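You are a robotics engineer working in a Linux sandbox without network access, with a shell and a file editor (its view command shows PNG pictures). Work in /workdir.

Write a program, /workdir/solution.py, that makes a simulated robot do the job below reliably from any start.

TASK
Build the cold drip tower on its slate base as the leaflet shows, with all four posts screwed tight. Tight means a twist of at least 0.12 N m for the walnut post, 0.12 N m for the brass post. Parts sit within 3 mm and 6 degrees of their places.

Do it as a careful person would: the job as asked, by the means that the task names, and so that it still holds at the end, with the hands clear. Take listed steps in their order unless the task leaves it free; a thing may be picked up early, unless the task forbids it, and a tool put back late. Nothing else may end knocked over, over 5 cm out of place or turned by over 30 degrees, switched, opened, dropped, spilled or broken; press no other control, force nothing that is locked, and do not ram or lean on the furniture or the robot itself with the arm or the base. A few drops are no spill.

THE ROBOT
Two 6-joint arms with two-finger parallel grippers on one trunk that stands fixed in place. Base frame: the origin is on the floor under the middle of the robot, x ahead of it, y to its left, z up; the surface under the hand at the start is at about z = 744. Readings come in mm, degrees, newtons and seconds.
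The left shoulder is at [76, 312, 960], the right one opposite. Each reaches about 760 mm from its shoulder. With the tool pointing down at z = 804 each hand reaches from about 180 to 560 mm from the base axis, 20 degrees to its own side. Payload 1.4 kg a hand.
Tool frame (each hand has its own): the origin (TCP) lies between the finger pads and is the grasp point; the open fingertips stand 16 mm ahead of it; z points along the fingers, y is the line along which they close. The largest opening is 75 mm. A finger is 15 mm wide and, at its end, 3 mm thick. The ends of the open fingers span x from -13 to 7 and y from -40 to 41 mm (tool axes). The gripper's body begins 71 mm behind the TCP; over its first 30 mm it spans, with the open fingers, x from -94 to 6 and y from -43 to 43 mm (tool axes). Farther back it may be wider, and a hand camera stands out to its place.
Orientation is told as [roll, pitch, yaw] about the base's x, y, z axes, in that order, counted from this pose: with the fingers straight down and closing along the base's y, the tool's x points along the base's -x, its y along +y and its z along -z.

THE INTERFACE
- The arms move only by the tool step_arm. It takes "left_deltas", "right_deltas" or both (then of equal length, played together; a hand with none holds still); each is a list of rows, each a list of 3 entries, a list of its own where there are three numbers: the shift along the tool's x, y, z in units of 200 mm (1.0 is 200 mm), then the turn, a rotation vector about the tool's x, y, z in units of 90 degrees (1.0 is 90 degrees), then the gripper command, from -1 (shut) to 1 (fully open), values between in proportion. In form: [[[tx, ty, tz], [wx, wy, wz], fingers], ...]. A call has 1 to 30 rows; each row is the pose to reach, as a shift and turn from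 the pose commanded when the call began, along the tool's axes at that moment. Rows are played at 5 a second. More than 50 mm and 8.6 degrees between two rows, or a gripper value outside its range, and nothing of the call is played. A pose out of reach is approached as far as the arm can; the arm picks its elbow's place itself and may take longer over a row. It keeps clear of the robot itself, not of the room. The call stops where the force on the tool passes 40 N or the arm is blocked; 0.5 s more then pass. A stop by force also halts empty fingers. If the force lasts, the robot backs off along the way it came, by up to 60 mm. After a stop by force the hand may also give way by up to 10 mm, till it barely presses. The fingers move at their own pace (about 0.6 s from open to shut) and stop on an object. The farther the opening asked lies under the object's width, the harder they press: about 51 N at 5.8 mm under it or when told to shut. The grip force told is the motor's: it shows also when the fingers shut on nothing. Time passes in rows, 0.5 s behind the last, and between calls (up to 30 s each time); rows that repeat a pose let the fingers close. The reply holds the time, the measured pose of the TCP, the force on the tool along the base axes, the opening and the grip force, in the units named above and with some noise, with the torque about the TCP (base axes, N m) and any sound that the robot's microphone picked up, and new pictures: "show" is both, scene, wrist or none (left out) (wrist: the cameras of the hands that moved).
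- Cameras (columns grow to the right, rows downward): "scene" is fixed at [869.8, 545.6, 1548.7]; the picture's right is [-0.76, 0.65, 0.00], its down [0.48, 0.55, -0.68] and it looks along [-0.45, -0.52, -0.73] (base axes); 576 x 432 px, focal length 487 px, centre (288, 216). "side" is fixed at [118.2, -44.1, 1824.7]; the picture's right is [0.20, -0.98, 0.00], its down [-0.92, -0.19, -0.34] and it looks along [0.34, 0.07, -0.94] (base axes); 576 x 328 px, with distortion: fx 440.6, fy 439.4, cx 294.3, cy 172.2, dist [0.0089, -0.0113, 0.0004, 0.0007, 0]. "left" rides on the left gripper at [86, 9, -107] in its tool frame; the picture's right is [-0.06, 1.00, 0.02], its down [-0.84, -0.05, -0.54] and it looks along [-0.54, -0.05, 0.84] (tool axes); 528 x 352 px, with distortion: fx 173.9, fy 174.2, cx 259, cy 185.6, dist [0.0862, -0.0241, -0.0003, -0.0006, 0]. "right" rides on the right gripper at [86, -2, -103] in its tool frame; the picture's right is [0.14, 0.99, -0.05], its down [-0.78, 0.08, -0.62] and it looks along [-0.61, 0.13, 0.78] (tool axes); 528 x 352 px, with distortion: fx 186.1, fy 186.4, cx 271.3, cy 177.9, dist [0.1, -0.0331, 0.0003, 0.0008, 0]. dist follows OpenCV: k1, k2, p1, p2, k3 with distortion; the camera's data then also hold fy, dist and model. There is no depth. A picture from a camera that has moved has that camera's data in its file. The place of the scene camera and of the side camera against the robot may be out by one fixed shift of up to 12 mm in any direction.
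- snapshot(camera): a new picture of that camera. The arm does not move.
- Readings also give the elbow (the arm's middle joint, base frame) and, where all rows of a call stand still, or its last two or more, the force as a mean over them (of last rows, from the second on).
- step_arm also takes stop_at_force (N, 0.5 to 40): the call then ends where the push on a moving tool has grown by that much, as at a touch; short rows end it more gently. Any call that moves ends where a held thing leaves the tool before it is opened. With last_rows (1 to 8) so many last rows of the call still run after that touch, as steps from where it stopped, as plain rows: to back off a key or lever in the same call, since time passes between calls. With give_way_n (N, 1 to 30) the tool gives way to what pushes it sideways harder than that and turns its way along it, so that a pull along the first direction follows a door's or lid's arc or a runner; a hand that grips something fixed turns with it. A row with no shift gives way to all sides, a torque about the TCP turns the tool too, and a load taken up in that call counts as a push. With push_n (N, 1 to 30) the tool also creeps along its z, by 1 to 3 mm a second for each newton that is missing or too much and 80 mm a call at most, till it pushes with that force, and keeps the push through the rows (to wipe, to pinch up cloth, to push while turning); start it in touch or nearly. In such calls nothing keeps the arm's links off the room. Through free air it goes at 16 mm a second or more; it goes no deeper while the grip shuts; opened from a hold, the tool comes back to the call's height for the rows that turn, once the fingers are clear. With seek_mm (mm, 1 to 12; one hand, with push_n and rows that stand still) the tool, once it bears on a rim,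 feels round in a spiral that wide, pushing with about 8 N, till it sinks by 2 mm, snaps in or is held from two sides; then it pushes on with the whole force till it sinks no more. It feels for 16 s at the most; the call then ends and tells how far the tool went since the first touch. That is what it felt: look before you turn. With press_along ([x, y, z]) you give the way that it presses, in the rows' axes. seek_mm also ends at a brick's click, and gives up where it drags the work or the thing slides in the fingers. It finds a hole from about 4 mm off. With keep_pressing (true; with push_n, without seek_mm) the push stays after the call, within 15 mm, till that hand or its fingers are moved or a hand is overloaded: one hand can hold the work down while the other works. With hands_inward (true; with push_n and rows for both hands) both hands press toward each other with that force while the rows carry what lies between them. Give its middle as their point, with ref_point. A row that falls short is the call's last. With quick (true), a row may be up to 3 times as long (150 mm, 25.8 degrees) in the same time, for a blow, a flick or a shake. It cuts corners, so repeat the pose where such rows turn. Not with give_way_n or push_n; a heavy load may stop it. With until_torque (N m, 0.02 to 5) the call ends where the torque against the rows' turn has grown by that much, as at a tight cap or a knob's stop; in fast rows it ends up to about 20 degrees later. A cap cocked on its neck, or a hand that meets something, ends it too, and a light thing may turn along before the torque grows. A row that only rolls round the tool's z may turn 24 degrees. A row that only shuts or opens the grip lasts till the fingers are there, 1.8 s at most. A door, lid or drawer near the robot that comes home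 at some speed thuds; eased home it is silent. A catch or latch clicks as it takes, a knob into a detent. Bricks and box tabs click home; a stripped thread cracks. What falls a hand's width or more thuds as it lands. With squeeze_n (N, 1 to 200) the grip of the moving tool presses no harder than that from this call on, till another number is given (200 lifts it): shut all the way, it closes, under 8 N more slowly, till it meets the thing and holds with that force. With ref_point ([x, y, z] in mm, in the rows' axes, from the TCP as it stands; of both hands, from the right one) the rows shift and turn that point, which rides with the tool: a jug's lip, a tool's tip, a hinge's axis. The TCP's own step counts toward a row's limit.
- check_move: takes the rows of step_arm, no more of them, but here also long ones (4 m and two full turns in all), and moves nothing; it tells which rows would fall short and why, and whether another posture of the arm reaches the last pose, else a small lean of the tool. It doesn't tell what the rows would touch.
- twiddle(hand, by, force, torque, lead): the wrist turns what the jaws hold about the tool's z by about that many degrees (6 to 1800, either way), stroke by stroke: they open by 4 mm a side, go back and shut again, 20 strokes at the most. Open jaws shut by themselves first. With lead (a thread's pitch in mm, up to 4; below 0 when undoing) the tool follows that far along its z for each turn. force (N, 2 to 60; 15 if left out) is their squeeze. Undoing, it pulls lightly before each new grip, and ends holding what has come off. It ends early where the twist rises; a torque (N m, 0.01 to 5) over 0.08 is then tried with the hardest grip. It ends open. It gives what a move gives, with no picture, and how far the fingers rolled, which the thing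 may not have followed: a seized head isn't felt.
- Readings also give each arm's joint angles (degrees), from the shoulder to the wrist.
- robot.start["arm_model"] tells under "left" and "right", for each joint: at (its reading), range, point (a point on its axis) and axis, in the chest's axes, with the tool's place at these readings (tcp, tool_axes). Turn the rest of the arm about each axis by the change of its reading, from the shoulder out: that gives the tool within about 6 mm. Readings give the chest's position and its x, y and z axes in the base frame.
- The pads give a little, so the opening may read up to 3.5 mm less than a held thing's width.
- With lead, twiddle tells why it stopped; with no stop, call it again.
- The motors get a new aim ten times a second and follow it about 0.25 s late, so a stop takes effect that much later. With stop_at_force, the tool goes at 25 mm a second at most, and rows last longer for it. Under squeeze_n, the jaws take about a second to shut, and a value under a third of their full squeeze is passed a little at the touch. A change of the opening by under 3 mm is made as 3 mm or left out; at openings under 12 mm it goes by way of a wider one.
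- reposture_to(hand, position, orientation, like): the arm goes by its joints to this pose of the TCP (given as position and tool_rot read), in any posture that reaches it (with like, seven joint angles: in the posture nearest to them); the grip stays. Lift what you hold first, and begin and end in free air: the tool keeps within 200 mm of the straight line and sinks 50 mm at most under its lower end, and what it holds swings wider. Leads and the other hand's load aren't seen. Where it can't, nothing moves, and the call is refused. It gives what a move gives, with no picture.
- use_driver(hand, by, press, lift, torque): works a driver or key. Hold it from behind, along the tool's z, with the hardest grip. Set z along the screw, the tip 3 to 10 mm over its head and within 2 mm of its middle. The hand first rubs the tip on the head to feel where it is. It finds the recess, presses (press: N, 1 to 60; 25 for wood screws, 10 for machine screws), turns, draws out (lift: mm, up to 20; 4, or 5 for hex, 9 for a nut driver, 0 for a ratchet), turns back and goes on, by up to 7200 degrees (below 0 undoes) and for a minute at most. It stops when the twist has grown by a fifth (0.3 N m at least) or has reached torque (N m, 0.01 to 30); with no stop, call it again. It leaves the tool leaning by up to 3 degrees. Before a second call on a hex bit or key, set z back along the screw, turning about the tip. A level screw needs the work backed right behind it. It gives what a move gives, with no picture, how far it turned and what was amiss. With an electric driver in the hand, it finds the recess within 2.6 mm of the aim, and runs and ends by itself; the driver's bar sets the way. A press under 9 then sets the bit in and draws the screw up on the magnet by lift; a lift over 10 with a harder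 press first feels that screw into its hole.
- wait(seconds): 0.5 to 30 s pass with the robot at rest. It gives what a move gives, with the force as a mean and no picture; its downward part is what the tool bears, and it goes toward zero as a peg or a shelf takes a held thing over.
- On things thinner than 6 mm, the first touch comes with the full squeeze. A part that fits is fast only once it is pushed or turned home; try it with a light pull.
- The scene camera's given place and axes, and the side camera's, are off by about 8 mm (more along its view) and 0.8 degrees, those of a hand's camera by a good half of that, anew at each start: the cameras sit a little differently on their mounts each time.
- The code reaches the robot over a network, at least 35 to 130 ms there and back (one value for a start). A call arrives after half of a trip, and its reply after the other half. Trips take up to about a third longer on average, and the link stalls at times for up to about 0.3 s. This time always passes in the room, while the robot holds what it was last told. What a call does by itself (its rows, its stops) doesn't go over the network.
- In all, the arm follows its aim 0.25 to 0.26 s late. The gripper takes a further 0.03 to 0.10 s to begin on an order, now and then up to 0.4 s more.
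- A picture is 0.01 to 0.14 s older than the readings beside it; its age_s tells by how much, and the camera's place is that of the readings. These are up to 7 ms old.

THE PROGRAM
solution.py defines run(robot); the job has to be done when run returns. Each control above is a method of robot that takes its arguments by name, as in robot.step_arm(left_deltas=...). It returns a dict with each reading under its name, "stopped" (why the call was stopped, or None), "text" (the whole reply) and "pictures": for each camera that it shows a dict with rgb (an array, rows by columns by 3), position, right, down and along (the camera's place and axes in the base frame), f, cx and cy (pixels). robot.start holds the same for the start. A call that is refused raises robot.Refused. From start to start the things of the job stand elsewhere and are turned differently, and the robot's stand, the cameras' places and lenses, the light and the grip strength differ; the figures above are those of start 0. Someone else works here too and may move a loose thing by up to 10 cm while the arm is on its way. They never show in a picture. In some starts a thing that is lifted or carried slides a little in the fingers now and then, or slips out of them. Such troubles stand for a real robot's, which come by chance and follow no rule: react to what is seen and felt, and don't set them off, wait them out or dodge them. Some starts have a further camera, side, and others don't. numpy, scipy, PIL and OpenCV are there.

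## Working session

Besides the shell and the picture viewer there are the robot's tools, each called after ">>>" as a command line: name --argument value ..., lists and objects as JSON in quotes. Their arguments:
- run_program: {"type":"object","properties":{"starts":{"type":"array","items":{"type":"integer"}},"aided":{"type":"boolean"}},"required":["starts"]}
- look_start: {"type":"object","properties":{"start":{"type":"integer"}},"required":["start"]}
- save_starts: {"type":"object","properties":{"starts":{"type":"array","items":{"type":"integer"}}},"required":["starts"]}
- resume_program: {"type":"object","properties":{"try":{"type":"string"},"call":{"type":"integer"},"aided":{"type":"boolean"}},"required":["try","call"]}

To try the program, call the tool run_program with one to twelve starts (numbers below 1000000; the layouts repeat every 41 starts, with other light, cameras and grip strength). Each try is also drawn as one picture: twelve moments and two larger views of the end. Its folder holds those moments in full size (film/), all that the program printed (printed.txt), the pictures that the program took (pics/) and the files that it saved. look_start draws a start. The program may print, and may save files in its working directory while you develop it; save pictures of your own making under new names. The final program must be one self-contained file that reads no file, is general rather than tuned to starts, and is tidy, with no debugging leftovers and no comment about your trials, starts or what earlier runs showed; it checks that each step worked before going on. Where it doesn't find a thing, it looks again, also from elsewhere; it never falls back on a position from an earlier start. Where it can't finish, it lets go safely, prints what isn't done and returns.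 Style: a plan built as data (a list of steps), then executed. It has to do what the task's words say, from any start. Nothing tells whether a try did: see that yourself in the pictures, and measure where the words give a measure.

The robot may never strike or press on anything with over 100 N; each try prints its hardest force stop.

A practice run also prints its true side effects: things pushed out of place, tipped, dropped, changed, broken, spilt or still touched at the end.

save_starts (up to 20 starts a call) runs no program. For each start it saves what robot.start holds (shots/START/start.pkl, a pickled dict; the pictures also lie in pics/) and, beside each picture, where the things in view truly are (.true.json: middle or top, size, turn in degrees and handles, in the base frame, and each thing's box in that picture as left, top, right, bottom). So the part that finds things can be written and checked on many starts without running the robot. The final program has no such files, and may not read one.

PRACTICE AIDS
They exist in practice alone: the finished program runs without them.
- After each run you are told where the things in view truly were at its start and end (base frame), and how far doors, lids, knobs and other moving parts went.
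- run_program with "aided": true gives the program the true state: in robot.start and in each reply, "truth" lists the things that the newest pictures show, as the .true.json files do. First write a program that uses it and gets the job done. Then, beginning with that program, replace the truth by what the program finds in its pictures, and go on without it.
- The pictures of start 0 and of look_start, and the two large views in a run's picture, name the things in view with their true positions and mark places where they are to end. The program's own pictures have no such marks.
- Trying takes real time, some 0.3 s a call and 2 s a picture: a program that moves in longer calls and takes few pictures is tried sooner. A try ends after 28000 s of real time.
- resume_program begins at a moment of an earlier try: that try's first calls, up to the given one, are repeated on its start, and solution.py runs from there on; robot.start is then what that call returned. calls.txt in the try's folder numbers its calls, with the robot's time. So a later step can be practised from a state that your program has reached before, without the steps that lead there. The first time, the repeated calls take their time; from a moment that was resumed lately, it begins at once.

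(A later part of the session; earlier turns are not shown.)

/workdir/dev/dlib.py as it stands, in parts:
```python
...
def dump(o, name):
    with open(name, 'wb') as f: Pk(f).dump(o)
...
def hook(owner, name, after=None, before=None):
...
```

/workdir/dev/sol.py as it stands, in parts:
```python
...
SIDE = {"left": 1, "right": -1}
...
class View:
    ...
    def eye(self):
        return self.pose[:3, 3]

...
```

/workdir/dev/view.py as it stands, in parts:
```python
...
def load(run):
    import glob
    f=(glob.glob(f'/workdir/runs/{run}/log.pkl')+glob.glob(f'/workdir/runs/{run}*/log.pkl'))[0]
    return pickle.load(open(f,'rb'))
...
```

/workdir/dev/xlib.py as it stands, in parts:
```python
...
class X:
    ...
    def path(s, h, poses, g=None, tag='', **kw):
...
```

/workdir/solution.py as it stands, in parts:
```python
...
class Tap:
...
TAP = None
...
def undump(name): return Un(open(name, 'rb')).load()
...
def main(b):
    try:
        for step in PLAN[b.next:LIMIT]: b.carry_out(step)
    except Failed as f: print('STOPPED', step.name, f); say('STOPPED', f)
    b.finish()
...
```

View /workdir/tmp/a.png

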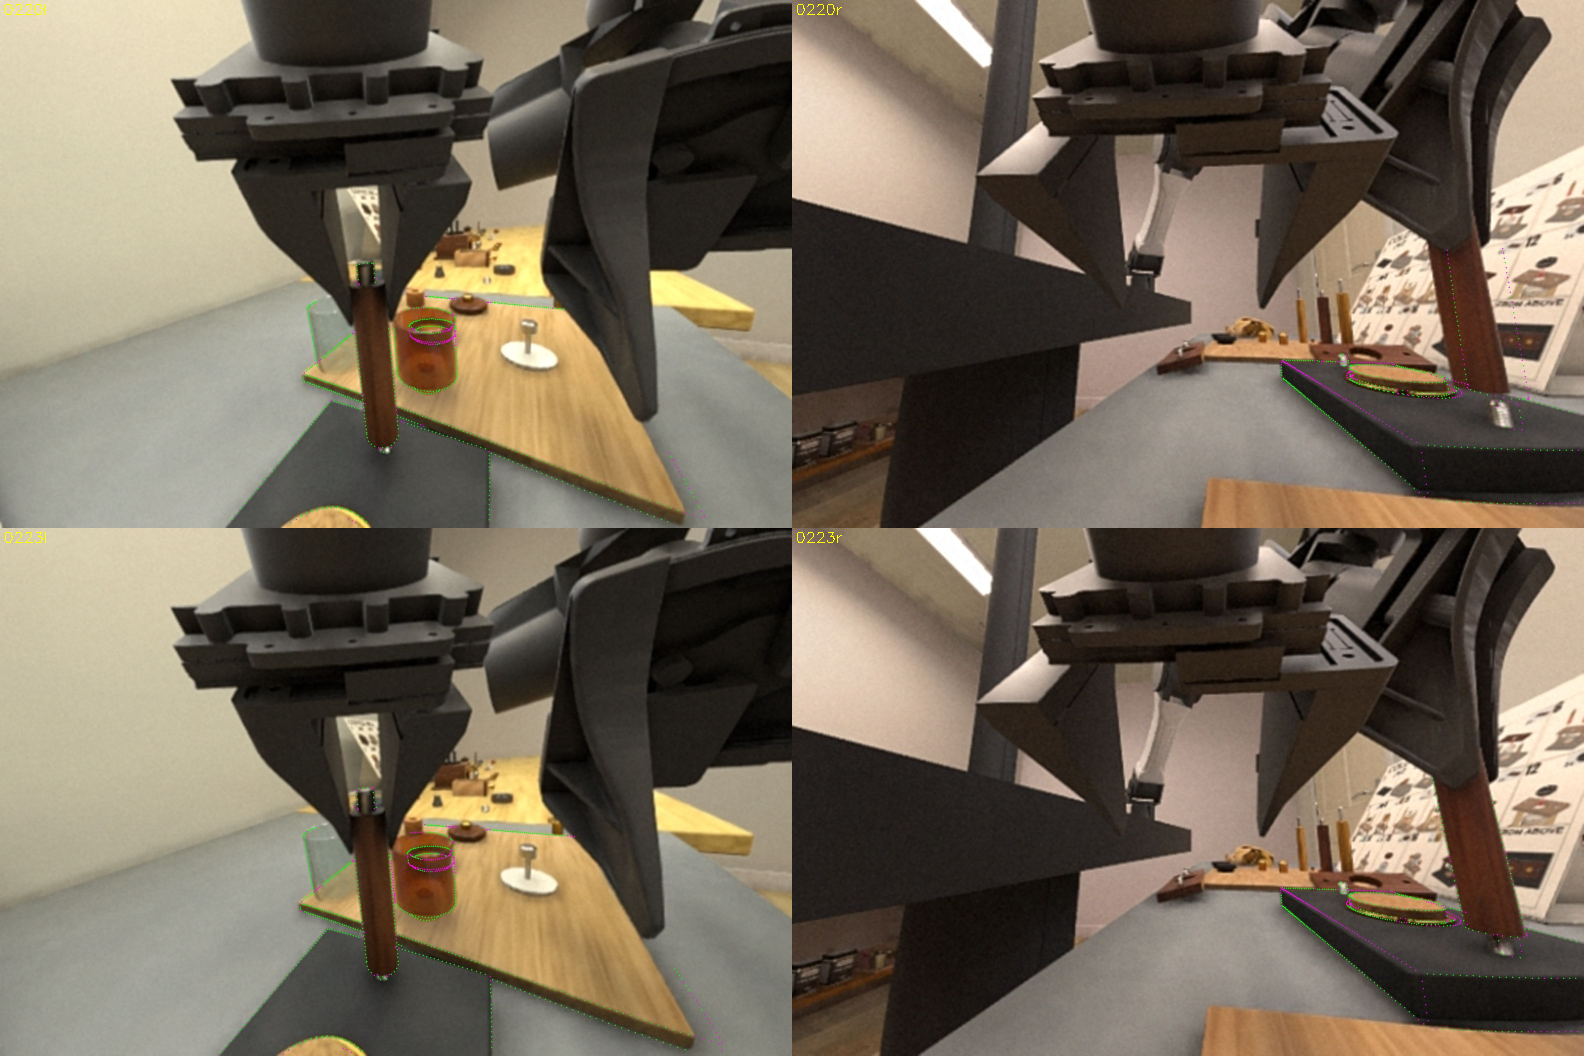

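```bash
cd /workdir && ls runs/016_start69/pics | head -8; ls runs/016_start69/pics | wc -l; head -c 900 runs/016_start69/pics/002_left.json; echo; cat dev/off.py | head -40; cat dev/boxpnp.py | head -60; python3 - <<'E'
import pickle
L=pickle.load(open('/workdir/runs/016_start69/calls.pkl','rb'))
print(L[1][0],L[1][2].keys()); print(L[1][2]['truth'][:3])
E
```

```text
000_left.json
000_left.png
000_right.json
000_right.png
000_scene.json
000_scene.png
000_side.json
000_side.png
1188

import os; os.environ['OMP_NUM_THREADS']=os.environ['OPENBLAS_NUM_THREADS']='1'
import sys,time; sys.path.insert(0,'/workdir/dev')
import sol
from sol import *; from view import *; from plot import plot
np.set_printoptions(precision=2, suppress=True, linewidth=200)
def xviews(L,tags):
    V=[]
    for p in pics(L):
        if p['tag'] in tags and p['cam'] in SIDE:
            po={}
            for h in SIDE:
                T=np.eye(4);T[:3,3],T[:3,:3]=p['cmd'][h]; po[h]=posture_of(h,p['st'],backward(STANDS[h],T))
            V.append(View(p['cam'],p,po))
    return V
SH={s.name:s for s in vars(sol).values() if isinstance(s,Shape)}; SH.update({'slate tower base':BASE,'black seat ring':RING,'amber grounds glass':AMBER_GLASS,'blue water glass':BLUE_GLASS})
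def draw(view,S,sc=3,crop=None):
    im=cv2.resize(view.rgb,None,fx=sc,fy=sc,interpolation=cv2.INTER_CUBIC)
    for t,l in S.items():
        for s in l:
            if s.view is view:
                m=s._matches(s.moved,.8).max(1)
                for p,n,d,q in zip(s.pixels,s.normals,s.moved,m):
                    cv2.circle(im,tuple(np.rint(((p+n*d+.5)*sc-.5)).astype(int)),1,(0,255,0) if q>.3 else (255,0,255),-1)
    im=im[::-1,::-1]
    if crop: im=im[int(crop[1]*sc):int(crop[3]*sc),int(crop[0]*sc):int(crop[2]*sc)]
    return np.ascontiguousarray(im)
def tri(obs):
    A=np.zeros((3,3));b=np.zeros(3)
    for v,(x,y) in obs:
        d=rotated(v.pose,v.rays(np.array([[527.-x,351.-y]])))[0]; M=np.eye(3)-np.outer(d,d); A+=M;b+=M@v.eye
    return np.linalg.solve(A,b)
cv2.setNumThreads(1)
def add_truth(w,T,sp=.4):
    w.scale=T[0]['size'][0]/190; w.covariance[0,0]=.2**2
    for t in T:
        if t['tilt']==0:
            sh=SH[t['name']]; z=(t['centre'][2]-sh.height*w.scale/2+t['foot_top_z'][0])/2
            w.add(sh,shift((*t['centre'][:2],z))@turn(EZ,t['yaw']),[sp,sp,sp,.05,.05,.5])
def crops(w,S,t,n=4,size=300):
    l=sorted(S[t],key=lambda s:-s.trust.sum())[:n]; out=[]
import sys; sys.path.insert(0,'/workdir/dev')
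from xlib import *; from view import *; from plot import *
from scipy.optimize import least_squares
def project(p,Rc,c,X):
    Y=(X-c)@Rc; x=Y[:,0]/Y[:,2]; y=Y[:,1]/Y[:,2]; r2=x*x+y*y
    k1,k2,p1,p2,_=p.get('dist',np.zeros(5)); d=1+k1*r2+k2*r2*r2
    return np.c_[p['cx']+p['f']*(x*d+2*p1*x*y+p2*(r2+2*x*x)),p['cy']+p.get('fy',p['f'])*(y*d+p1*(r2+2*y*y)+2*p2*x*y)]
an=np.linspace(0,2*np.pi,48,endpoint=False)
def pts(t):
    L,W,H=t['size'];n=t['name']
    cir=lambda r,z:np.c_[r*np.cos(an),r*np.sin(an),z+0*an]
    box=lambda z:np.array([[i*L/2,j*W/2,z] for i in(-1,1) for j in(-1,1)])
    if n=='slate tower base': P=[box(0),box(H*.6)]
    elif n=='short deck': P=[box(0),box(H)]
    elif n=='long deck': P=[box(0),box(H*.52)]
    elif n in('cork coaster','glass server'): P=[cir(L/2,0),cir(L/2,H)]
    elif n=='black seat ring': P=[cir(L/2,H),cir(L/2,H*.55),cir(L*.38,0)]
    elif n=='walnut post': P=[cir(L/2,0),cir(L/2,H*.92),cir(4,H)]
    elif n=='drip spreader': P=[cir(L/2,H),cir(L/2,H*.4),cir(L*.4,0)]
    elif n=='brass finial': P=[cir(L/2,0),cir(L/2,H*.65),cir(L*.35,H*.9),cir(0,H)]
    elif n=='white filter': P=[cir(L/2,0),cir(L/2,3),cir(6,H)]
    else: return None
    if t['tilt']: return None
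    return (np.vstack(P)-[0,0,H/2])@Rz(t['yaw']).T+t['centre']
def campose(p): 
    R=np.c_[p['right'],p['down'],p['along']]; u,_,v=np.linalg.svd(R); return u@v,np.array(p['position'])
def pnp(p):
    R,c=campose(p); H,W=p['rgb'].shape[:2]
    O=[(pts(t),np.array(t['box'],float)) for t in p['truth'] if pts(t) is not None]
    O=[(P,b) for P,b in O if b[0]>2 and b[1]>2 and b[2]<W-3 and b[3]<H-3]
    if len(O)<5: return None
    def res(x):
        r=[]
        for P,b in O:
            u=project(p,rot(x[3:]/300)@R,c+x[:3],P); r.append(np.r_[u.min(0),u.max(0)]-b)
        return np.concatenate(r)
    s=least_squares(res,np.zeros(6),loss='soft_l1',f_scale=2); s=least_squares(res,s.x,loss='cauchy',f_scale=.6)
    return s.x[:3],s.x[3:]/300,np.median(np.abs(s.fun)),len(O),np.median(s.fun.reshape(-1,4),0)
if __name__=='__main__':
    out={}
    for r in sys.argv[1:]:
        P=[p for p in pics(pickle.load(open(f'runs/{r}/log.pkl','rb'))) if p['tag']=='cal']
        for k,p in enumerate(P):
            q=pnp(p)
            if q is None: continue
            h=p['cam'];a=own(h,p['st'][h+'_joint angles']); t,R,Pj,A=fk(h,a,True)
            J=np.r_[np.cross(A,p['position']-Pj).T,A.T]
            dq=np.degrees(np.linalg.solve(J,np.r_[q[0],q[1]]))
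            dt=q[0]+np.cross(q[1],t-p['position'])
            if k%24<6: print(h[0],a.round(),'tcp',dt.round(1),'rot(tool)',np.degrees(R.T@q[1]).round(1),'dq',dq.round(1),round(q[2],2),q[3])
            out.setdefault((r,h),[]).append((a,q,p['position'],dq))
    pickle.dump(out,open('tmp/pnp.pkl','wb'))
step_arm dict_keys(['stopped', 'text', 'time', 'left_position', 'left_tool_rot', 'left_ft_force', 'left_torque', 'left_gripper_width', 'left_finger_force', 'left_joint angles', 'left_elbow', 'right_position', 'right_tool_rot', 'right_ft_force', 'right_torque', 'right_gripper_width', 'right_finger_force', 'right_joint angles', 'right_elbow', "right joints allow a turn about the tool's z of", 'chest position', 'chest axes', 'truth'])
[{'name': 'slate tower base', 'centre': [416.0, -78.0, 763.0], 'size': [180.0, 114.0, 29.0], 'yaw': 97.0, 'tilt': 0, 'foot_top_z': [748.0, 777.0]}, {'name': 'cork coaster', 'centre': [323.0, -223.0, 762.0], 'size': [54.0, 54.0, 9.0], 'yaw': 80.0, 'tilt': 0, 'foot_top_z': [758.0, 766.0]}, {'name': 'glass server', 'centre': [522.0, -215.0, 791.0], 'size': [53.0, 52.0, 66.0], 'yaw': -43.0, 'tilt': 0, 'foot_top_z': [758.0, 824.0]}]head: cannot open 'runs/016_start69/pics/002_left.json' for reading: No such file or directory
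```

```bash
cd /workdir && ls runs/016_start69/pics | sed -n '9,22p'; head -5 runs/016_start69/calls.txt | cut -c1-200; f=$(ls runs/016_start69/pics/*left.json | sed -n 2p); cat $f | tr -d ' \n' | cut -c1-600; cat dev/fake.py
```

```text
005_left.json
005_left.png
007_left.json
007_left.png
010_left.json
010_left.png
012_left.json
012_left.png
015_left.json
015_left.png
017_left.json
017_left.png
019_left.json
019_left.png
1 3.0 s step_arm
2 6.3 s step_arm
3 8.1 s step_arm
4 8.1 s snapshot
5 9.7 s step_arm
{"position":[184.7,448.4,1049.8],"right":[0.1098,0.9931,0.0406],"down":[0.7435,-0.1092,0.6597],"along":[0.6597,-0.0422,-0.7503],"f":160.4,"cx":278.0,"cy":168.2,"fy":160.9,"dist":[0.0816,-0.0192,0.0012,-0.0005,0],"model":"radial","age_s":0.082}
"""dry run: ideal arms, no vision"""
import os; os.environ['OMP_NUM_THREADS']=os.environ['OPENBLAS_NUM_THREADS']='1'
import sys; sys.path.insert(0,'/workdir'); sys.path.insert(0,'/workdir/dev')
os.system('rm -rf /tmp/fake; mkdir /tmp/fake'); os.chdir('/tmp/fake')
import solution as S; sys.modules['sol']=S
from solution import *
from view import load
d=sys.argv[1] if len(sys.argv)>1 else '010_start43'
class Fake:
    Refused=RuntimeError; width=0
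    def __init__(s): s.start=load(d)[0]['o']; s.o=dict(s.start); s.T={h:forward(STANDS[h],read_joints(h,s.start)) for h in SIDE}
    def step_arm(s,**kw):
        for h in SIDE:
            if h+'_deltas' in kw:
                r=kw[h+'_deltas']; P=np.array([np.eye(4)]+[twisted(np.eye(4),np.r_[np.array(a)*200,np.array(b)*90]) for a,b,c in r]); assert row_sizes(P).max()<1
                s.T[h]=T=s.T[h]@P[-1]; q=backward(STANDS[h],T)+DROOP; T=forward(STANDS[h],q); k=SIDE[h]; shut=r[-1][2]==-1
                s.o.update({h+'_position':list(T[:3,3]),h+'_tool_rot':Rotation.from_matrix((T@turn(EY,180))[:3,:3]).as_euler('xyz',degrees=True),h+'_joint angles':[-k*q[0],q[1],0,q[2]+90,q[3],k*q[4]+90,-k*q[5]],h+'_gripper_width':s.width if shut else (r[-1][2]+1)*37.5,'stopped':None,'time':s.o['time']+len(r)/5+.6,h+'_torque':[0,0,shut*np.random.rand()]})
        return dict(s.o)
    def snapshot(s,camera): return {'pictures':s.start['pictures']}
def fsurvey(w,v,sh):
    w2=pickle.load(open(f'/workdir/tmp/f{d}.pkl','rb'))[0]; w.__dict__.update(w2.__dict__); w.bare=w.top; w.pegs=[]
    for t in w.things: t.shape=SHAPES[t.shape.name]
S.survey=fsurvey; S.track=lambda w,v,th,*a:dict.fromkeys(th,.9); S.overlay=lambda *a:0; S.LAST['S']=0; S.LIMIT=99; S.checkpoint=lambda *a:0
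f=Fake(); hook(Builder,'pick',before=lambda b,g:setattr(f,'width',g.grip.width*b.world.scale))
Builder.is_seated=lambda b,t,s,p=0:b.misfit(t,s)[0]<3
S.run(f)
```

```bash
cd /workdir && for r in runs/016_start*; do cp solution.py $r/code.py; done
cat > dev/rec.py <<'E'
"""replay a run with its own code and record the estimator's events -> RUN/events.pkl"""
import os; os.environ['OMP_NUM_THREADS']=os.environ['OPENBLAS_NUM_THREADS']='1'
import sys,glob,json,pickle,re,cv2
run=glob.glob(f'/workdir/runs/{sys.argv[1]}*')[0]
exec(open(run+'/code.py').read()); run_dir=glob.glob(f'/workdir/runs/{sys.argv[1]}*')[0]
L=pickle.load(open(run_dir+'/calls.pkl','rb')); P=sorted([f for f in glob.glob(run_dir+'/pics/*.png') if not os.path.basename(f).startswith('000_')],key=lambda f:int(os.path.basename(f).split('_')[0]))
print(len(P),sum(n=='snapshot' for n,_,_ in L))
def pic(f): return dict(json.load(open(f[:-3]+'json')),rgb=cv2.imread(f)[:,:,::-1].copy(),file=f)
class Replay:
    Refused=RuntimeError
    def __init__(s,n): s.n=n; s.start=L[n-1][2]
    def nxt(s,name):
        assert L[s.n][0]==name,('diverged',s.n); s.n+=1; return dict(L[s.n-1][2])
    def step_arm(s,**kw): return s.nxt('step_arm')
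    def snapshot(s,camera):
        k=sum(n=='snapshot' for n,_,_ in L[:s.n]); o=s.nxt('snapshot'); assert camera in P[k],('diverged',s.n); o['pictures']={camera:pic(P[k])}; return o
os.system('rm -rf /tmp/rec%s; mkdir /tmp/rec%s'%(sys.argv[1],sys.argv[1])); os.chdir('/tmp/rec'+sys.argv[1])
n=int(sys.argv[2]); TAP=Tap(Replay(n)); TAP.n=n; b=undump(f'{run_dir}/c{n:04d}.pkl'); overlay=lambda *a:0; checkpoint=lambda *a:0
try: main(b)
except AssertionError as e: print(e)
E
time python3 dev/rec.py 016_start69 192; diff <(sed -n 1,30p /tmp/rec016_start69/say.txt) <(awk -F'[][ ]' '$2>=192' runs/016_start69/say.txt | head -32) | head
```

```text
590 590
0a1,32
> [192 300s]  obs rl cork_coaster=0.82 | slate_base=0.89 board=0.84 board=0.89 amber_glass=0.74 short_deck=0.91 upd [ 0.3  0.4 -0.9  0.3 -0.4 -0. ] s 0.933
> [192 300s]   MISFIT cork_coaster free [ 0.4 -0.3  0.1] askew 0.5 entry 3.3
> [192 300s] DONE cork coaster 229 s
> [192 300s] STEP first walnut post
> [192 300s]  plan walnut_post [457. 174. 760.] lean 0 left tilt 30 grip 0 merit -8.8 
> [192 300s]  plan walnut_post [456. 231. 760.] lean 0 left tilt 30 grip 0 merit -8.1 
> [193 307s]  travel r 1 [ 261. -460. 1000.] [ 0.7 -0.  -0.  -0.2 -0.5  0. ]
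> [195 313s]  travel l 2 [470. 215. 890.] [ 1.2  0.7  3.6  0.6 -0.8 -0.1]
> [196 313s]  obs l walnut_post=0.93 | board=0.88 brass_post=0.78 brass_post=0.84 walnut_post=0.85 short_deck=0.72 brass_finial=0.84 brass_finial=0.87 upd [ 0.1 -0.2 -0.1  0.   0.1 -0.1] s 0.933Traceback (most recent call last):
  File "/workdir/dev/rec.py", line 18, in <module>
    n=int(sys.argv[2]); TAP=Tap(Replay(n)); TAP.n=n; b=undump(f'{run_dir}/c{n:04d}.pkl'); overlay=lambda *a:0; checkpoint=lambda *a:0
                            ~~~^^^^^^^^^^^
  File "<string>", line 2360, in __init__
KeyError: 'time'

real	0m0.953s
user	0m0.689s
sys	0m0.098s
sed: can't read /tmp/rec016_start69/say.txt: No such file or directory
```

```bash
cd /workdir && ls shots | tr '\n' ' '; sed -n '1,/^def shown_shares/p' src/d_finding.py
```

```text
0 1 10 11 12 123 13 14 15 16 17 18 19 2 20 21 22 23 24 25 26 27 28 29 3 30 31 32 33 34 35 36 37 38 39 4 40 41 42 43 44 45 5 6 7 8 82 83 84 9 # ----------------------------------------------------------------- finding

CELL = 4.0
AREA_LOW, AREA_HIGH = np.array([120.0, -680.0]), np.array([760.0, 680.0])
AREA = np.stack(np.meshgrid(*map(np.arange, AREA_LOW, AREA_HIGH, (CELL, CELL)), indexing="ij"), axis=-1)
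DIRECTIONS = 12
LEAST_SCORE, SURE_SCORE = 0.2, 0.38
FOUND_SPREAD = (2, 2, 2, 3, 3, 2)


def at_height(spots, z):
    return np.concatenate([spots, np.full(spots.shape[:-1] + (1,), z)], axis=-1)


def on_map(raster, points):
    index = np.clip(np.rint((points[..., :2] - AREA_LOW) / CELL), 0, np.array(raster.shape) - 1).astype(int)
    return raster[index[..., 0], index[..., 1]]


def tint(rgb):
    level = np.log(np.maximum(rgb, 0) + 8)
    return np.stack([level.mean(axis=-1), level[..., 0] - level[..., 1], level[..., 1] - level[..., 2]], axis=-1)


def table_grey(views, height):
    """The tint of the bare table in one camera's views."""
    spots = at_height(AREA[30:-20:3, 50:-40:3], height)
    tints = []
    for view in views:
        pixels, seen = view.sees(spots)
        tints.append(tint(view.lookup(view.smooth, pixels[seen])))
    tints = np.concatenate(tints)
    warmth = tints[:, 1] + tints[:, 2]
    cool = tints[warmth < np.percentile(warmth, 15) + 0.12]
    return np.r_[np.percentile(cool[:, 0], 60), np.median(cool[:, 1:], axis=0)]


def triangulate(matches):
    points = []
    for first, second, a, b in matches:
        a, b, line = rotated(first.pose, a), rotated(second.pose, b), second.eye - first.eye
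        normal = np.cross(a, b)
        depth = np.sum(np.cross(line, b) * normal, axis=1) / norm(normal) ** 2
        good = (norm(normal) > 0.25) & (np.abs(unit(normal) @ line) < 2) & (depth > 150)
        points.append((first.eye + a * depth[:, None])[good])
    return np.concatenate(points)


def edge_maps(view):
    """Edge strength for each direction, once sharp and once spread out."""
    image = cv2.GaussianBlur(view.smooth, (0, 0), 0.6)
    dx, dy = cv2.Sobel(image, -1, 1, 0) / 8, cv2.Sobel(image, -1, 0, 1) / 8
    xx, xy, yy = (dx * dx).sum(axis=2), (dx * dy).sum(axis=2), (dy * dy).sum(axis=2)
    size, angle = np.sqrt(xx + yy), np.arctan2(2 * xy, xx - yy) / 2
    strength = size ** 2 / (size ** 2 + 8) * np.sqrt(size / (cv2.dilate(size, np.ones((7, 7), np.uint8)) + 1e-6))
    maps = np.zeros((2, DIRECTIONS) + size.shape, np.uint8)
    for k in range(DIRECTIONS):
        maps[0, k] = 255 * strength * cv2.pow(np.cos(angle - np.float32(k * np.pi / DIRECTIONS)), 10)
        maps[1, k] = cv2.dilate(maps[0, k], cv2.getStructuringElement(cv2.MORPH_ELLIPSE, (5, 5)))
    return maps


class Finder:
    """Searches a set of views for parts, by their colours and outlines."""

    SAMPLES = 48

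    def __init__(self, world, views):
        self.world, self.views = world, views
        self.maps = {view: edge_maps(view) for view in views}
        self.tints = {view: (tint(view.smooth) - world.greys[view.hand]).astype(np.float32) for view in views}
        self.layers, self.rasters, self.outlines = {}, {}, {}
        self.random = np.random.default_rng(0)
        for view in views:
            world.aim(view)

    @staticmethod
    def nearness(view, points):
        return 1 / (1 + (norm(points - view.eye) / (view.focus[0] + 200)) ** 6)

    def raster(self, colour, height):
        """For each cell of the table's area, how well the views agree on this colour at this height."""
        level = round(height / CELL)
        if level not in self.layers:
            spots = at_height(AREA, level * CELL).reshape(-1, 3)
            self.layers[level] = []
            for view in self.views:
                weights = self.nearness(view, spots)
                cells = np.flatnonzero(weights > 0.08)
                pixels, seen = view.sees(spots[cells])
                self.layers[level].append((cells[seen].astype(np.int32), weights[cells[seen]].astype(np.float32),
                                           view.lookup(self.tints[view], pixels[seen])))
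        if (colour, level) not in self.rasters:
            spread, *shades = np.array(COLOURS[colour], np.float32)
            votes, total = np.zeros((2, AREA.size // 2))
            for cells, weights, tints in self.layers[level]:
                misses = [np.square((tints - shade) / spread).sum(axis=1) for shade in shades]
                votes[cells] += weights * np.exp(-0.2 * np.min(misses, axis=0))
                total[cells] += weights
            self.rasters[colour, level] = (votes / (total + 0.1)).reshape(AREA.shape[:2])
        return self.rasters[colour, level]

    def colour_scores(self, shape, poses):
        scores = np.ones(len(poses))
        for colour, spots in shape.paint:
            points = placed(poses, spots * self.world.scale)
            levels, found = np.rint(points[..., 2] / CELL), np.zeros(points.shape[:2])
            for level in np.unique(levels):
                found[levels == level] = on_map(self.raster(colour, level * CELL), points[levels == level])
            scores *= found.mean(axis=1) ** (1 / len(shape.paint))
        return scores

    def _outline(self, shape, way):
        """An even choice of a shape's edge points and tangents, as seen from one direction."""
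        if (shape, way) not in self.outlines:
            eye = unit(np.array(way, float)) * 320
            samples, seen = shape.outline(eye[None])
            point, tangent, first, second = np.moveaxis(samples[seen], 1, 0)
            across = np.cross(tangent, unit(eye - point))
            border = np.sum(across * first, axis=1) * np.sum(across * second, axis=1) > 0
            share = np.cumsum(norm(across) * np.where(border, 1, 0.4))
            chosen = np.searchsorted(share, (np.arange(self.SAMPLES) + 0.5) / self.SAMPLES * share[-1])
            self.outlines[shape, way] = np.r_[point[chosen], (point + 0.5 * tangent)[chosen]]
        return self.outlines[shape, way]

    def edge_scores(self, shape, poses, spread):
        votes, total = np.zeros((2, len(poses)))
        middles = placed(poses, EZ * shape.height / 2)
        for view in self.views:
            weights = self.nearness(view, middles)
            near = np.flatnonzero((weights > 0.12) & view.project(middles)[1])
            if len(near) == 0:
                continue
            eyes = np.einsum("nij,ni->nj", poses[near, :3, :3], view.eye - poses[near, :3, 3])
            ways = np.rint(unit(eyes) * 7).astype(int)
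            _, first, index = np.unique(ways @ (400, 20, 1), return_index=True, return_inverse=True)
            outlines = np.array([self._outline(shape, tuple(way)) for way in ways[first].tolist()])
            pixels, seen = view.sees(placed(poses[near], outlines[index] * self.world.scale))
            seen, along = seen[:, :self.SAMPLES], pixels[:, self.SAMPLES:] - pixels[:, :self.SAMPLES]
            direction = np.rint((heading(along) + 90) * DIRECTIONS / 180).astype(int) % DIRECTIONS
            column, row = np.moveaxis(np.rint(pixels[:, :self.SAMPLES] * seen[..., None]).astype(int), -1, 0)
            votes[near] += weights[near] * np.mean(self.maps[view][spread, direction, row, column] * seen, axis=1)
            total[near] += weights[near] * seen.mean(axis=1)
        return votes / 255 / (total + 0.15)

    def _climb(self, shape, poses, freedom):
        """Improve each pose by ever smaller random twists about the part's middle."""
        middle = shift(EZ * shape.height * self.world.scale / 2)
        rests, count = poses[:, 2, :3], len(poses)
        for size, spread in ((1, 1), (1, 1), (0.6, 1), (0.6, 0), (0.4, 0), (0.3, 0), (0.2, 0), (0.12, 0)):
            twists = self.random.normal(size=(count, 40, 6)) * freedom * size
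            twists[:, 0] = 0
            tried = twisted((poses @ middle)[:, None], twists) @ inverse(middle)
            scores = self.edge_scores(shape, tried.reshape(-1, 4, 4), spread).reshape(count, -1)
            scores -= 0.05 * norm(tried[..., 2, :3] - rests[:, None])
            poses = tried[np.arange(count), scores.argmax(axis=1)]
        return poses, scores.max(axis=1)

    def _apart(self, shape, poses, others):
        """Which poses keep the part out of the other things."""
        scale = self.world.scale
        spots = np.concatenate([spots for _, spots in shape.paint] + [[EZ * shape.height / 2]])
        points, apart = placed(poses, spots * scale), np.ones(len(poses), bool)
        for thing in others:
            local = placed(inverse(self.world.pose_of(thing)), points) / scale
            extent = np.abs(thing.shape.edges[:, 0, :2]).max(axis=0)
            inside = (np.all(np.abs(local[..., :2]) < extent, axis=-1) & (norm(local[..., :2]) < thing.shape.radius)
                      & (local[..., 2] > -12) & (local[..., 2] < (thing.shape.height + 6 if thing.shape.round else 16)))
            apart &= inside.mean(axis=1) < 0.25
        return apart

    def search(self, shape, attitude, levels, others, where=None):
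        """The best (score, pose) pairs of a shape resting in this attitude on one of the levels."""
        lying = is_lying(attitude)
        turns = turn(EZ, np.arange(0, 360, 20) if lying else [0] if shape.round else np.arange(0, 180, 6))
        coarse = 1 if shape.round and shape.radius < 20 else 2
        spots = AREA[::coarse, ::coarse].reshape(-1, 2)
        if self.world.top is not None:
            spots = spots[on_map(self.world.top, spots) > -CELL]
        if where is not None:
            spots = spots[norm(spots - where[:2]) < 170]
        poses, scores = np.zeros((0, 4, 4)), np.zeros(0)
        for level, turning in product(levels, turns):
            tried = shift(at_height(spots, level)) @ turning @ attitude
            found = self.colour_scores(shape, tried)
            poses, scores = np.r_[poses, tried[found > 0.2]], np.r_[scores, found[found > 0.2]]
        order = np.argsort(-scores)
        order = order[self._apart(shape, poses[order], others)][:15000 if len(turns) == 1 else 4000]
        if len(order) == 0:
            return []
        order = order[scores[order] > 0.5 * scores[order[0]]]
        poses = poses[order]
        scores = self.edge_scores(shape, poses, 1) * np.sqrt(scores[order])
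        marks = placed(poses, np.array([(0, 0, 0), (0, 0, min(shape.height, 30))])).reshape(-1, 6)
        peaks = []
        while len(peaks) < 10 and scores.max() > 0:
            peaks.append(scores.argmax())
            scores[norm(marks - marks[peaks[-1]]) < 11] = 0
        tilt = min(6, 250 / shape.radius) * (lying or 20 < shape.radius < 100)
        freedom = (2.5, 2.5, 1.5, tilt, tilt, 6 * lying if shape.round else 2)
        poses, scores = self._climb(shape, poses[peaks], np.array(freedom))
        scores *= np.sqrt(self.colour_scores(shape, poses)) * self._apart(shape, poses, others)
        return [(scores[k], poses[k]) for k in np.argsort(-scores)]

    def grope(self, thing, spread, axes):
        """Move a thing to where its outline fits best, within a wide spread about its believed pose."""
        carrier = self.world.carrier(thing, self.views[0].postures)
        transfer = twist_transfer(axes[:3, 3], np.zeros(3))
        for size, blurred in ((1, 1), (0.5, 1), (0.25, 1), (0.12, 0), (0.06, 0)):
            twists = np.r_[np.zeros((1, 6)), self.random.normal(size=(int(200 + 1500 * size), 6))] * spread * size
            tried = twisted(thing.pose, twists @ transfer.T)
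            thing.pose = tried[self.edge_scores(thing.shape, carrier @ tried, blurred).argmax()]

    def find(self, shape, least_score, where=None):
        """The pose of the likeliest part of this shape that the world does not hold yet."""
        world = self.world
        others = [t for t in world.things if not t.holder and (t.shape is BOARD) == (shape is BOARD)]
        others += [t for t in world.phantoms if t.shape is shape]
        levels = [world.table] + [world.table + BOARD.height * world.scale] * (shape is not BOARD)
        if where is not None and norm(where[:2] - world.base.pose[:2, 3]) < 150:
            levels += [world.pose_of(t)[2, 3] + 2 * t.shape.box[2] * world.scale
                       for t in others if not t.shape.round and (t.parent or t is world.base)]
        found = self.search(shape, np.eye(4), levels, others, where)
        if shape.height > 2.2 * shape.radius and not (found and found[0][0] > SURE_SCORE):
            found += self.search(shape, lying_attitude(shape, world.scale), levels, others, where)
        score, pose = max(found, key=lambda pair: pair[0], default=(0, None))
        return pose if score > least_score else None

    def table_top(self):
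        """Rasters of the distance to the table's edge, and to the nearest spot that is not bare table."""
        bare = (self.raster("table", self.world.table) > 0.4).astype(np.uint8)
        bare = cv2.morphologyEx(bare, cv2.MORPH_OPEN, np.ones((5, 5), np.uint8))
        patch = max(cv2.findContours(bare, cv2.RETR_EXTERNAL, cv2.CHAIN_APPROX_SIMPLE)[0], key=cv2.contourArea)
        corners = [(placed(t.pose, t.shape.edges[:, 0] * self.world.scale)[:, :2] - AREA_LOW)[:, ::-1] / CELL
                   for t in self.world.things]
        hull = cv2.convexHull(np.concatenate([patch[:, 0]] + corners).astype(np.int32))
        top = cv2.fillConvexPoly(np.zeros_like(bare), hull, 1)
        inside, beyond, free = (CELL * cv2.distanceTransform(mask, cv2.DIST_L2, 3) for mask in (top, 1 - top, bare * top))
        return inside - beyond, free


def lying_attitude(shape, scale):
    return shift(EZ * 0.95 * shape.radius * scale) @ turn(EY, 90) @ shift(-EZ * shape.height * scale / 2)


def find_base(finder, rough_height):
    """Locate the base, and with it the table's height and the size of the parts."""
    world, found = finder.world, []
    for world.scale in (0.94, 1.0, 1.06):
        found += [(score, world.scale, pose)
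                  for score, pose in finder.search(BASE, np.eye(4), rough_height + np.arange(-28, 5, 8), [])]
    score, world.scale, pose = max(found, key=lambda entry: entry[0], default=(0, 1.0, None))
    if score < SURE_SCORE:
        raise Failed("the slate base was not found")
    world.base = world.add(BASE, aligned(pose, EZ), (3, 3, 3, 0.05, 0.05, 2))
    Adjustment(world, finder.views).fit_edges([world.base], rounds=3)


def seat_on_supports(world, things):
    """Tell the model that the parts which seem to stand flat on the table or a board do so."""
    adjustment, terms = Adjustment(world, []), []
    for thing in things:
        under = [t for t in world.things if t.shape is BOARD and t is not thing
                 and np.abs(placed(inverse(t.pose), thing.pose[:3, 3]))[:2].max() < BOARD.box[0] * world.scale]
        support, rise = (under[0], BOARD.height * world.scale) if under else (world.base, 0)
        miss = np.r_[support.pose[2, 3] + rise - thing.pose[2, 3], np.cross(thing.pose[:3, 2], EZ)[:2] / RAD]
        if abs(miss[0]) < 4 and lean(thing.pose) * RAD * thing.shape.radius < 2.5:
            links = np.zeros((3, len(adjustment.gone)))
            links[:, thing.slot] = np.eye(6)[2:5]
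            links[0, support.slot.start + 2] = -1
            weights = np.diag(np.array([0.7, 0.1, 0.1]) ** -2)
            terms.append((links, weights, weights @ miss))
    adjustment.apply(adjustment.solve(terms))


def find_parts(finder, shapes, where=None):
    """Add those of the shapes to the world that the views show, the plainest first."""
    world, things, shapes = finder.world, [], sorted(shapes, key=lambda s: (s is SERVER, -s.radius * s.height))
    for least_score in (SURE_SCORE, LEAST_SCORE):
        for shape in list(shapes):
            pose = finder.find(shape, least_score, where)
            if pose is not None:
                things.append(world.add(shape, pose, FOUND_SPREAD))
                shapes.remove(shape)
    Adjustment(world, finder.views).fit_edges(things)
    seat_on_supports(world, things)


def find_base_again(finder):
    """Locate the base after it has been shifted, with all that stands on it."""
    world, old = finder.world, finder.world.base.pose
    score, pose = (finder.search(BASE, np.eye(4), [world.table], [], old[:3, 3]) + [(0, None)])[0]
    if score < LEAST_SCORE:
        raise Failed("the slate base was not found")
    turned = (heading(pose[:, 0]) - heading(old[:, 0]) + 90) % 180 - 90
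    world.base.pose = twisted(old, np.r_[(pose - old)[:2, 3], 0, 0, 0, turned])
    world.loosen(world.base.slot, 6 * LOOSE_DRIFT)
    Adjustment(world, finder.views).fit_edges([world.base], rounds=3)


def shown_shares(sightings):
```

>>> save_starts --starts '[43,52,69,81]'

```text
shots/43: start.pkl, pics/000_scene.true.json, pics/000_right.true.json, pics/000_left.true.json, pics/000_side.true.json
shots/52: start.pkl, pics/000_scene.true.json, pics/000_right.true.json, pics/000_left.true.json, pics/000_side.true.json
shots/69: start.pkl, pics/000_scene.true.json, pics/000_right.true.json, pics/000_left.true.json, pics/000_side.true.json
shots/81: start.pkl, pics/000_scene.true.json, pics/000_right.true.json, pics/000_left.true.json, pics/000_side.true.json
```

```bash
cd /workdir && cat > dev/evt.py <<'E'
EV = []; DEPTH = [0]
def tid(t): return t and t.slot.start
def top(owner, name, make):
    old = globals()[name] if owner is None else getattr(owner, name)
    def new(*a, **k):
        DEPTH[0] += 1
        try: r = old(*a, **k)
        finally: DEPTH[0] -= 1
        if not DEPTH[0]: EV.append((name, TAP.n, make(r, *a, **k)))
        return r
    if owner is None: globals()[name] = new
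    else: setattr(owner, name, new)
hook(None, 'posture_of', lambda r, m, h, o, c, *a: setattr(r, 'raw', (TAP.n if TAP else 0, r.joints, r.opening, c)))
hook(Arms, 'look', lambda v, m, *a: setattr(v, 'raw', (v.hand, sum(n == 'snapshot' for n, _, _ in TAP.log) - 1, {h: p.raw for h, p in v.postures.items()})))
def _things(w): return [(tid(t), t.shape.name, t.pose, t.holder, tid(t.parent), t.seat is not None) for t in w.things]
top(None, 'survey', lambda r, w, V, sh: ([v.raw for v in V], _things(w)))
top(None, 'track', lambda r, w, V, th, wanted, least: ([v.raw for v in V], [tid(t) for t in th], [tid(t) for t in wanted], least, {tid(t): s for t, s in r.items()}, _things(w), TAP.truth))
top(None, 'find_parts', lambda r, f, sh, where=None: ([v.raw for v in f.views], [s.name for s in sh], where, _things(f.world)))
top(None, 'find_base_again', lambda r, f: ([v.raw for v in f.views],))
top(World, 'reset', lambda r, w, t, pose, spread, axes=np.eye(4), holder=None, parent=None: (tid(t), pose, spread, axes, holder, tid(parent)))
top(World, 'loosen', lambda r, w, slot, spread, axes=np.eye(4): (slot.start, spread, axes))
E
cat > dev/rec.py <<'E'
"""replay a run with its own code and record the estimator's events -> RUN/events.pkl"""
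import os; os.environ['OMP_NUM_THREADS']=os.environ['OPENBLAS_NUM_THREADS']='1'
import sys,glob,json,pickle,re,cv2
run_dir=glob.glob(f'/workdir/runs/{sys.argv[1]}*')[0]
exec(open(run_dir+'/code.py').read())
if 'EV' not in globals(): exec(open('/workdir/dev/evt.py').read())
L=pickle.load(open(run_dir+'/calls.pkl','rb')); P=sorted([f for f in glob.glob(run_dir+'/pics/*.png') if not os.path.basename(f).startswith('000_')],key=lambda f:int(os.path.basename(f).split('_')[0]))
def pic(f): return dict(json.load(open(f[:-3]+'json')),rgb=cv2.imread(f)[:,:,::-1].copy(),file=f)
class Replay:
    Refused=RuntimeError
    def __init__(s): s.n=0; s.start=pickle.load(open(run_dir+'/start.pkl','rb'))
    def nxt(s,name):
        assert L[s.n][0]==name,('diverged',s.n); s.n+=1; return dict(L[s.n-1][2])
    def step_arm(s,**kw): return s.nxt('step_arm')
    def check_move(s,**kw): return s.nxt('check_move')
    def snapshot(s,camera):
        k=sum(n=='snapshot' for n,_,_ in L[:s.n]); o=s.nxt('snapshot'); assert camera in P[k],('diverged',s.n); o['pictures']={camera:pic(P[k])}; return o
os.system('rm -rf /tmp/rec%s; mkdir /tmp/rec%s'%(sys.argv[1],sys.argv[1])); os.chdir('/tmp/rec'+sys.argv[1])
overlay=lambda *a:0; checkpoint=lambda *a:0; cv2.setNumThreads(1)
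run(Replay()); pickle.dump(EV,open(run_dir+'/events.pkl','wb')); print(len(EV),TAP.n)
E
for s in 43 52 69 81; do cp shots/$s/start.pkl runs/016_start$s/; done
(time python3 dev/rec.py 016_start69) 2>&1 | tail -8 & (python3 dev/rec.py 016_start81 | tail -3); wait; head -5 /tmp/rec016_start69/say.txt; head -5 runs/016_start69/say.txt
```

```text
    assert L[s.n][0]==name,('diverged',s.n); s.n+=1; return dict(L[s.n-1][2])
           ^^^^^^^^^^^^^^^
AssertionError: ('diverged', 68)
12 68

real	0m40.370s
user	0m37.749s
sys	0m1.762s
While clearing the hands: the left arm was stopped: out of reach.
While clearing the hands: the left arm was stopped: out of reach.
406 1052
[1 3s]  follow l 14 [-0.   0.9  0.9  0.1  0.   0.3] tz 0.06
[2 6s]  follow r 13 [-0.9 -1.6 -0.2 -0.5 -0.1 -0.2] tz -0.05
[3 8s]  follow l 5 [ 0.5 -0.3  0.9  0.2 -0.4 -0. ] tz 0.05
[5 10s]  follow l 4 [ 0.4 -0.7  2.8  0.5 -0.5 -0.1] tz 0.03
[7 12s]  follow l 6 [ 0.  -1.3  3.9  0.4 -0.7  0.1] tz 0.08
[1 3s]  follow l 11 [-0.   0.9  0.9  0.1  0.   0.3] tz 0.06
[2 6s]  follow r 13 [-0.9 -1.6 -0.2 -0.5 -0.1 -0.2] tz -0.05
[3 8s]  follow l 5 [ 0.5 -0.3  0.9  0.2 -0.4 -0. ] tz 0.05
[5 10s]  follow l 4 [ 0.4 -0.7  2.8  0.5 -0.5 -0.1] tz 0.03
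[7 12s]  follow l 6 [ 0.  -1.3  3.9  0.4 -0.7  0.1] tz 0.08
```

```bash
cd /workdir && for d in shots/69 runs/016_start69; do cat $d/pics/000_left.json | tr -d ' \n' | cut -c1-300; echo; done; diff <(cut -c1-150 /tmp/rec016_start69/say.txt | sed -n 26,45p) <(cut -c1-150 runs/016_start69/say.txt | sed -n 26,45p) | head -30
```

```text
{"position":[171.0,98.5,1109.8],"right":[0.1195,0.9921,0.0385],"down":[0.7369,-0.1146,0.6662],"along":[0.6654,-0.0512,-0.7448],"f":160.4,"cx":278.0,"cy":168.2,"fy":160.9,"dist":[0.0816,-0.0192,0.0012,-0.0005,0],"model":"radial","age_s":0.09}

{"position":[202.3,177.8,1107.6],"right":[0.1185,0.9917,0.0509],"down":[0.7401,-0.1224,0.6614],"along":[0.6621,-0.0407,-0.7484],"f":160.4,"cx":278.0,"cy":168.2,"fy":160.9,"dist":[0.0816,-0.0192,0.0012,-0.0005,0],"model":"radial","age_s":0.084}

6,16c6,16
< [54 71s]  plan cork_coaster [ 327. -223.  759.] lean 0 right tilt 0 grip 0 merit -19.8 
< [55 108s]  travel r 1 [ 362. -232.  868.] [-0.8 -3.4  0.5 -0.5 -0.  -0. ]
< [56 108s]  obs r cork_coaster=0.97 | slate_base=0.69 board=0.87 amber_glass=0.85 upd [ 0.2 -0.6  0.1  0.2  0.1 -0.2] s 0.935
< [56 108s]  plan cork_coaster [ 327. -224.  759.] lean 0 right tilt 0 grip 0 merit -19.9 
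< [58 115s]  travel r 1 [ 326. -225.  832.] [-0.9 -0.7 -1.3  0.4  0.4  0.3]
< [59 115s]  obs r cork_coaster=0.75 | slate_base=0.96 board=0.95 amber_glass=1.00 white_filter=0.87 upd [ 0.5  0.3  0.  -0.   0.   0.1] s 0.935
< [60 117s]  follow r 6 [-1.   0.5  2.3  0.4 -0.2  0.3] tz 0.07
< [61 120s]  settle r [ 1.2  1.   1.3  0.3 -0.4  0.3] miss [ 0.04 -0.31 -0.01 -0.14  0.16 -0.17] droop [0.   0.42 0.   0.25 0.   0.  ]
< [62 120s]  obs r cork_coaster=0.76 | slate_base=0.82 board=0.88 amber_glass=0.96 white_filter=0.78 upd [-0.1 -0.1  0.1 -0.   0.1  0.1] s 0.936
< [63 124s]  settle r [-2.1 -0.7 -1.1 -0.1  0.3  0.3] miss [ 0.01  0.06  0.32 -0.09 -0.04 -0.2 ] droop [ 0.02  0.26 -0.    0.18  0.08 -0.08]
< [64 127s]  settle r [ 1.7 -0.4  0.5  0.3 -0.2  0.2] miss [-0.17 -0.04 -0.19 -0.08  0.15 -0.33] droop [ 0.02  0.26 -0.    0.18  0.08 -0.08]
---
> [54 71s]  plan cork_coaster [ 327. -222.  759.] lean 0 right tilt 0 grip 0 merit -19.8 
> [55 108s]  travel r 1 [ 362. -231.  869.] [-0.8 -3.4  0.9 -0.5 -0.1 -0.1]
> [56 108s]  obs r cork_coaster=0.97 | slate_base=0.70 board=0.87 amber_glass=0.85 upd [ 0.2 -0.6  0.2  0.2  0.2  0. ] s 0.935
> [56 108s]  plan cork_coaster [ 327. -223.  760.] lean 0 right tilt 0 grip 0 merit -19.9 
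> [58 115s]  travel r 1 [ 326. -224.  832.] [-1.2 -0.9 -1.3  0.3  0.4 -0. ]
> [59 115s]  obs r cork_coaster=0.74 | slate_base=0.96 board=0.95 amber_glass=1.00 white_filter=0.87 upd [ 0.6  0.3  0.  -0.   0.   0.1] s 0.935
> [60 117s]  follow r 6 [-1.1  0.5  2.3  0.3 -0.3 -0. ] tz 0.07
> [61 120s]  settle r [ 1.2  1.2  1.3  0.3 -0.4 -0.1] miss [ 0.05 -0.36  0.08 -0.22  0.12  0.1 ] droop [0.   0.42 0.   0.25 0.   0.  ]
> [62 120s]  obs r cork_coaster=0.75 | slate_base=0.82 board=0.88 amber_glass=0.95 white_filter=0.78 upd [-0.1 -0.1  0.1 -0.   0.1  0.1] s 0.935
> [63 124s]  settle r [-2.  -0.8 -1.2 -0.1  0.2 -0.1] miss [-0.02  0.04  0.39 -0.17 -0.08  0.03] droop [0.02 0.24 0.04 0.14 0.06 0.05]
> [64 127s]  settle r [ 1.8 -0.5  0.4  0.2 -0.3 -0.1] miss [-0.19 -0.06 -0.11 -0.15  0.11 -0.11] droop [0.02 0.24 0.04 0.14 0.06 0.05]
18,20c18,20
< [66 132s]  follow r 10 [-0.2  0.3 -2.3  0.2  0.   0.1] tz 0.06
< [67 132s]  obs r cork_coaster=0.90 | slate_base=0.90 board=0.90 amber_glass=1.00 white_filter=0.92 upd [ 1.5  0.3 -1.5  1.2  5.4 -0.1] s 0.936
< [68 138s]  travel l 2 [502.  50. 850.] [ 59.7  41.4  21.2  18.    0.4 -38.9]
---
> [66 132s]  follow r 10 [-0.2  0.2 -2.4  0.1 -0.  -0.2] tz 0.06
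```

```bash
cd /workdir && python3 - <<'E'
s=open('dev/rec.py').read()
s=s.replace("run(Replay());","""_boot=boot
def boot(r):
    a=_boot(r); b=undump(run_dir+'/c0054.pkl'); EV[-1][2][1][:]=_things(b.world)
    for h in SIDE: b.arms.postures[h].raw=a.arms.postures[h].raw
    return b
run(Replay());""")
open('dev/rec.py','w').write(s)
E
(python3 dev/rec.py 016_start69 | tail -1) & (python3 dev/rec.py 016_start52 | tail -1); wait
```

```text
353 986
323 981
```

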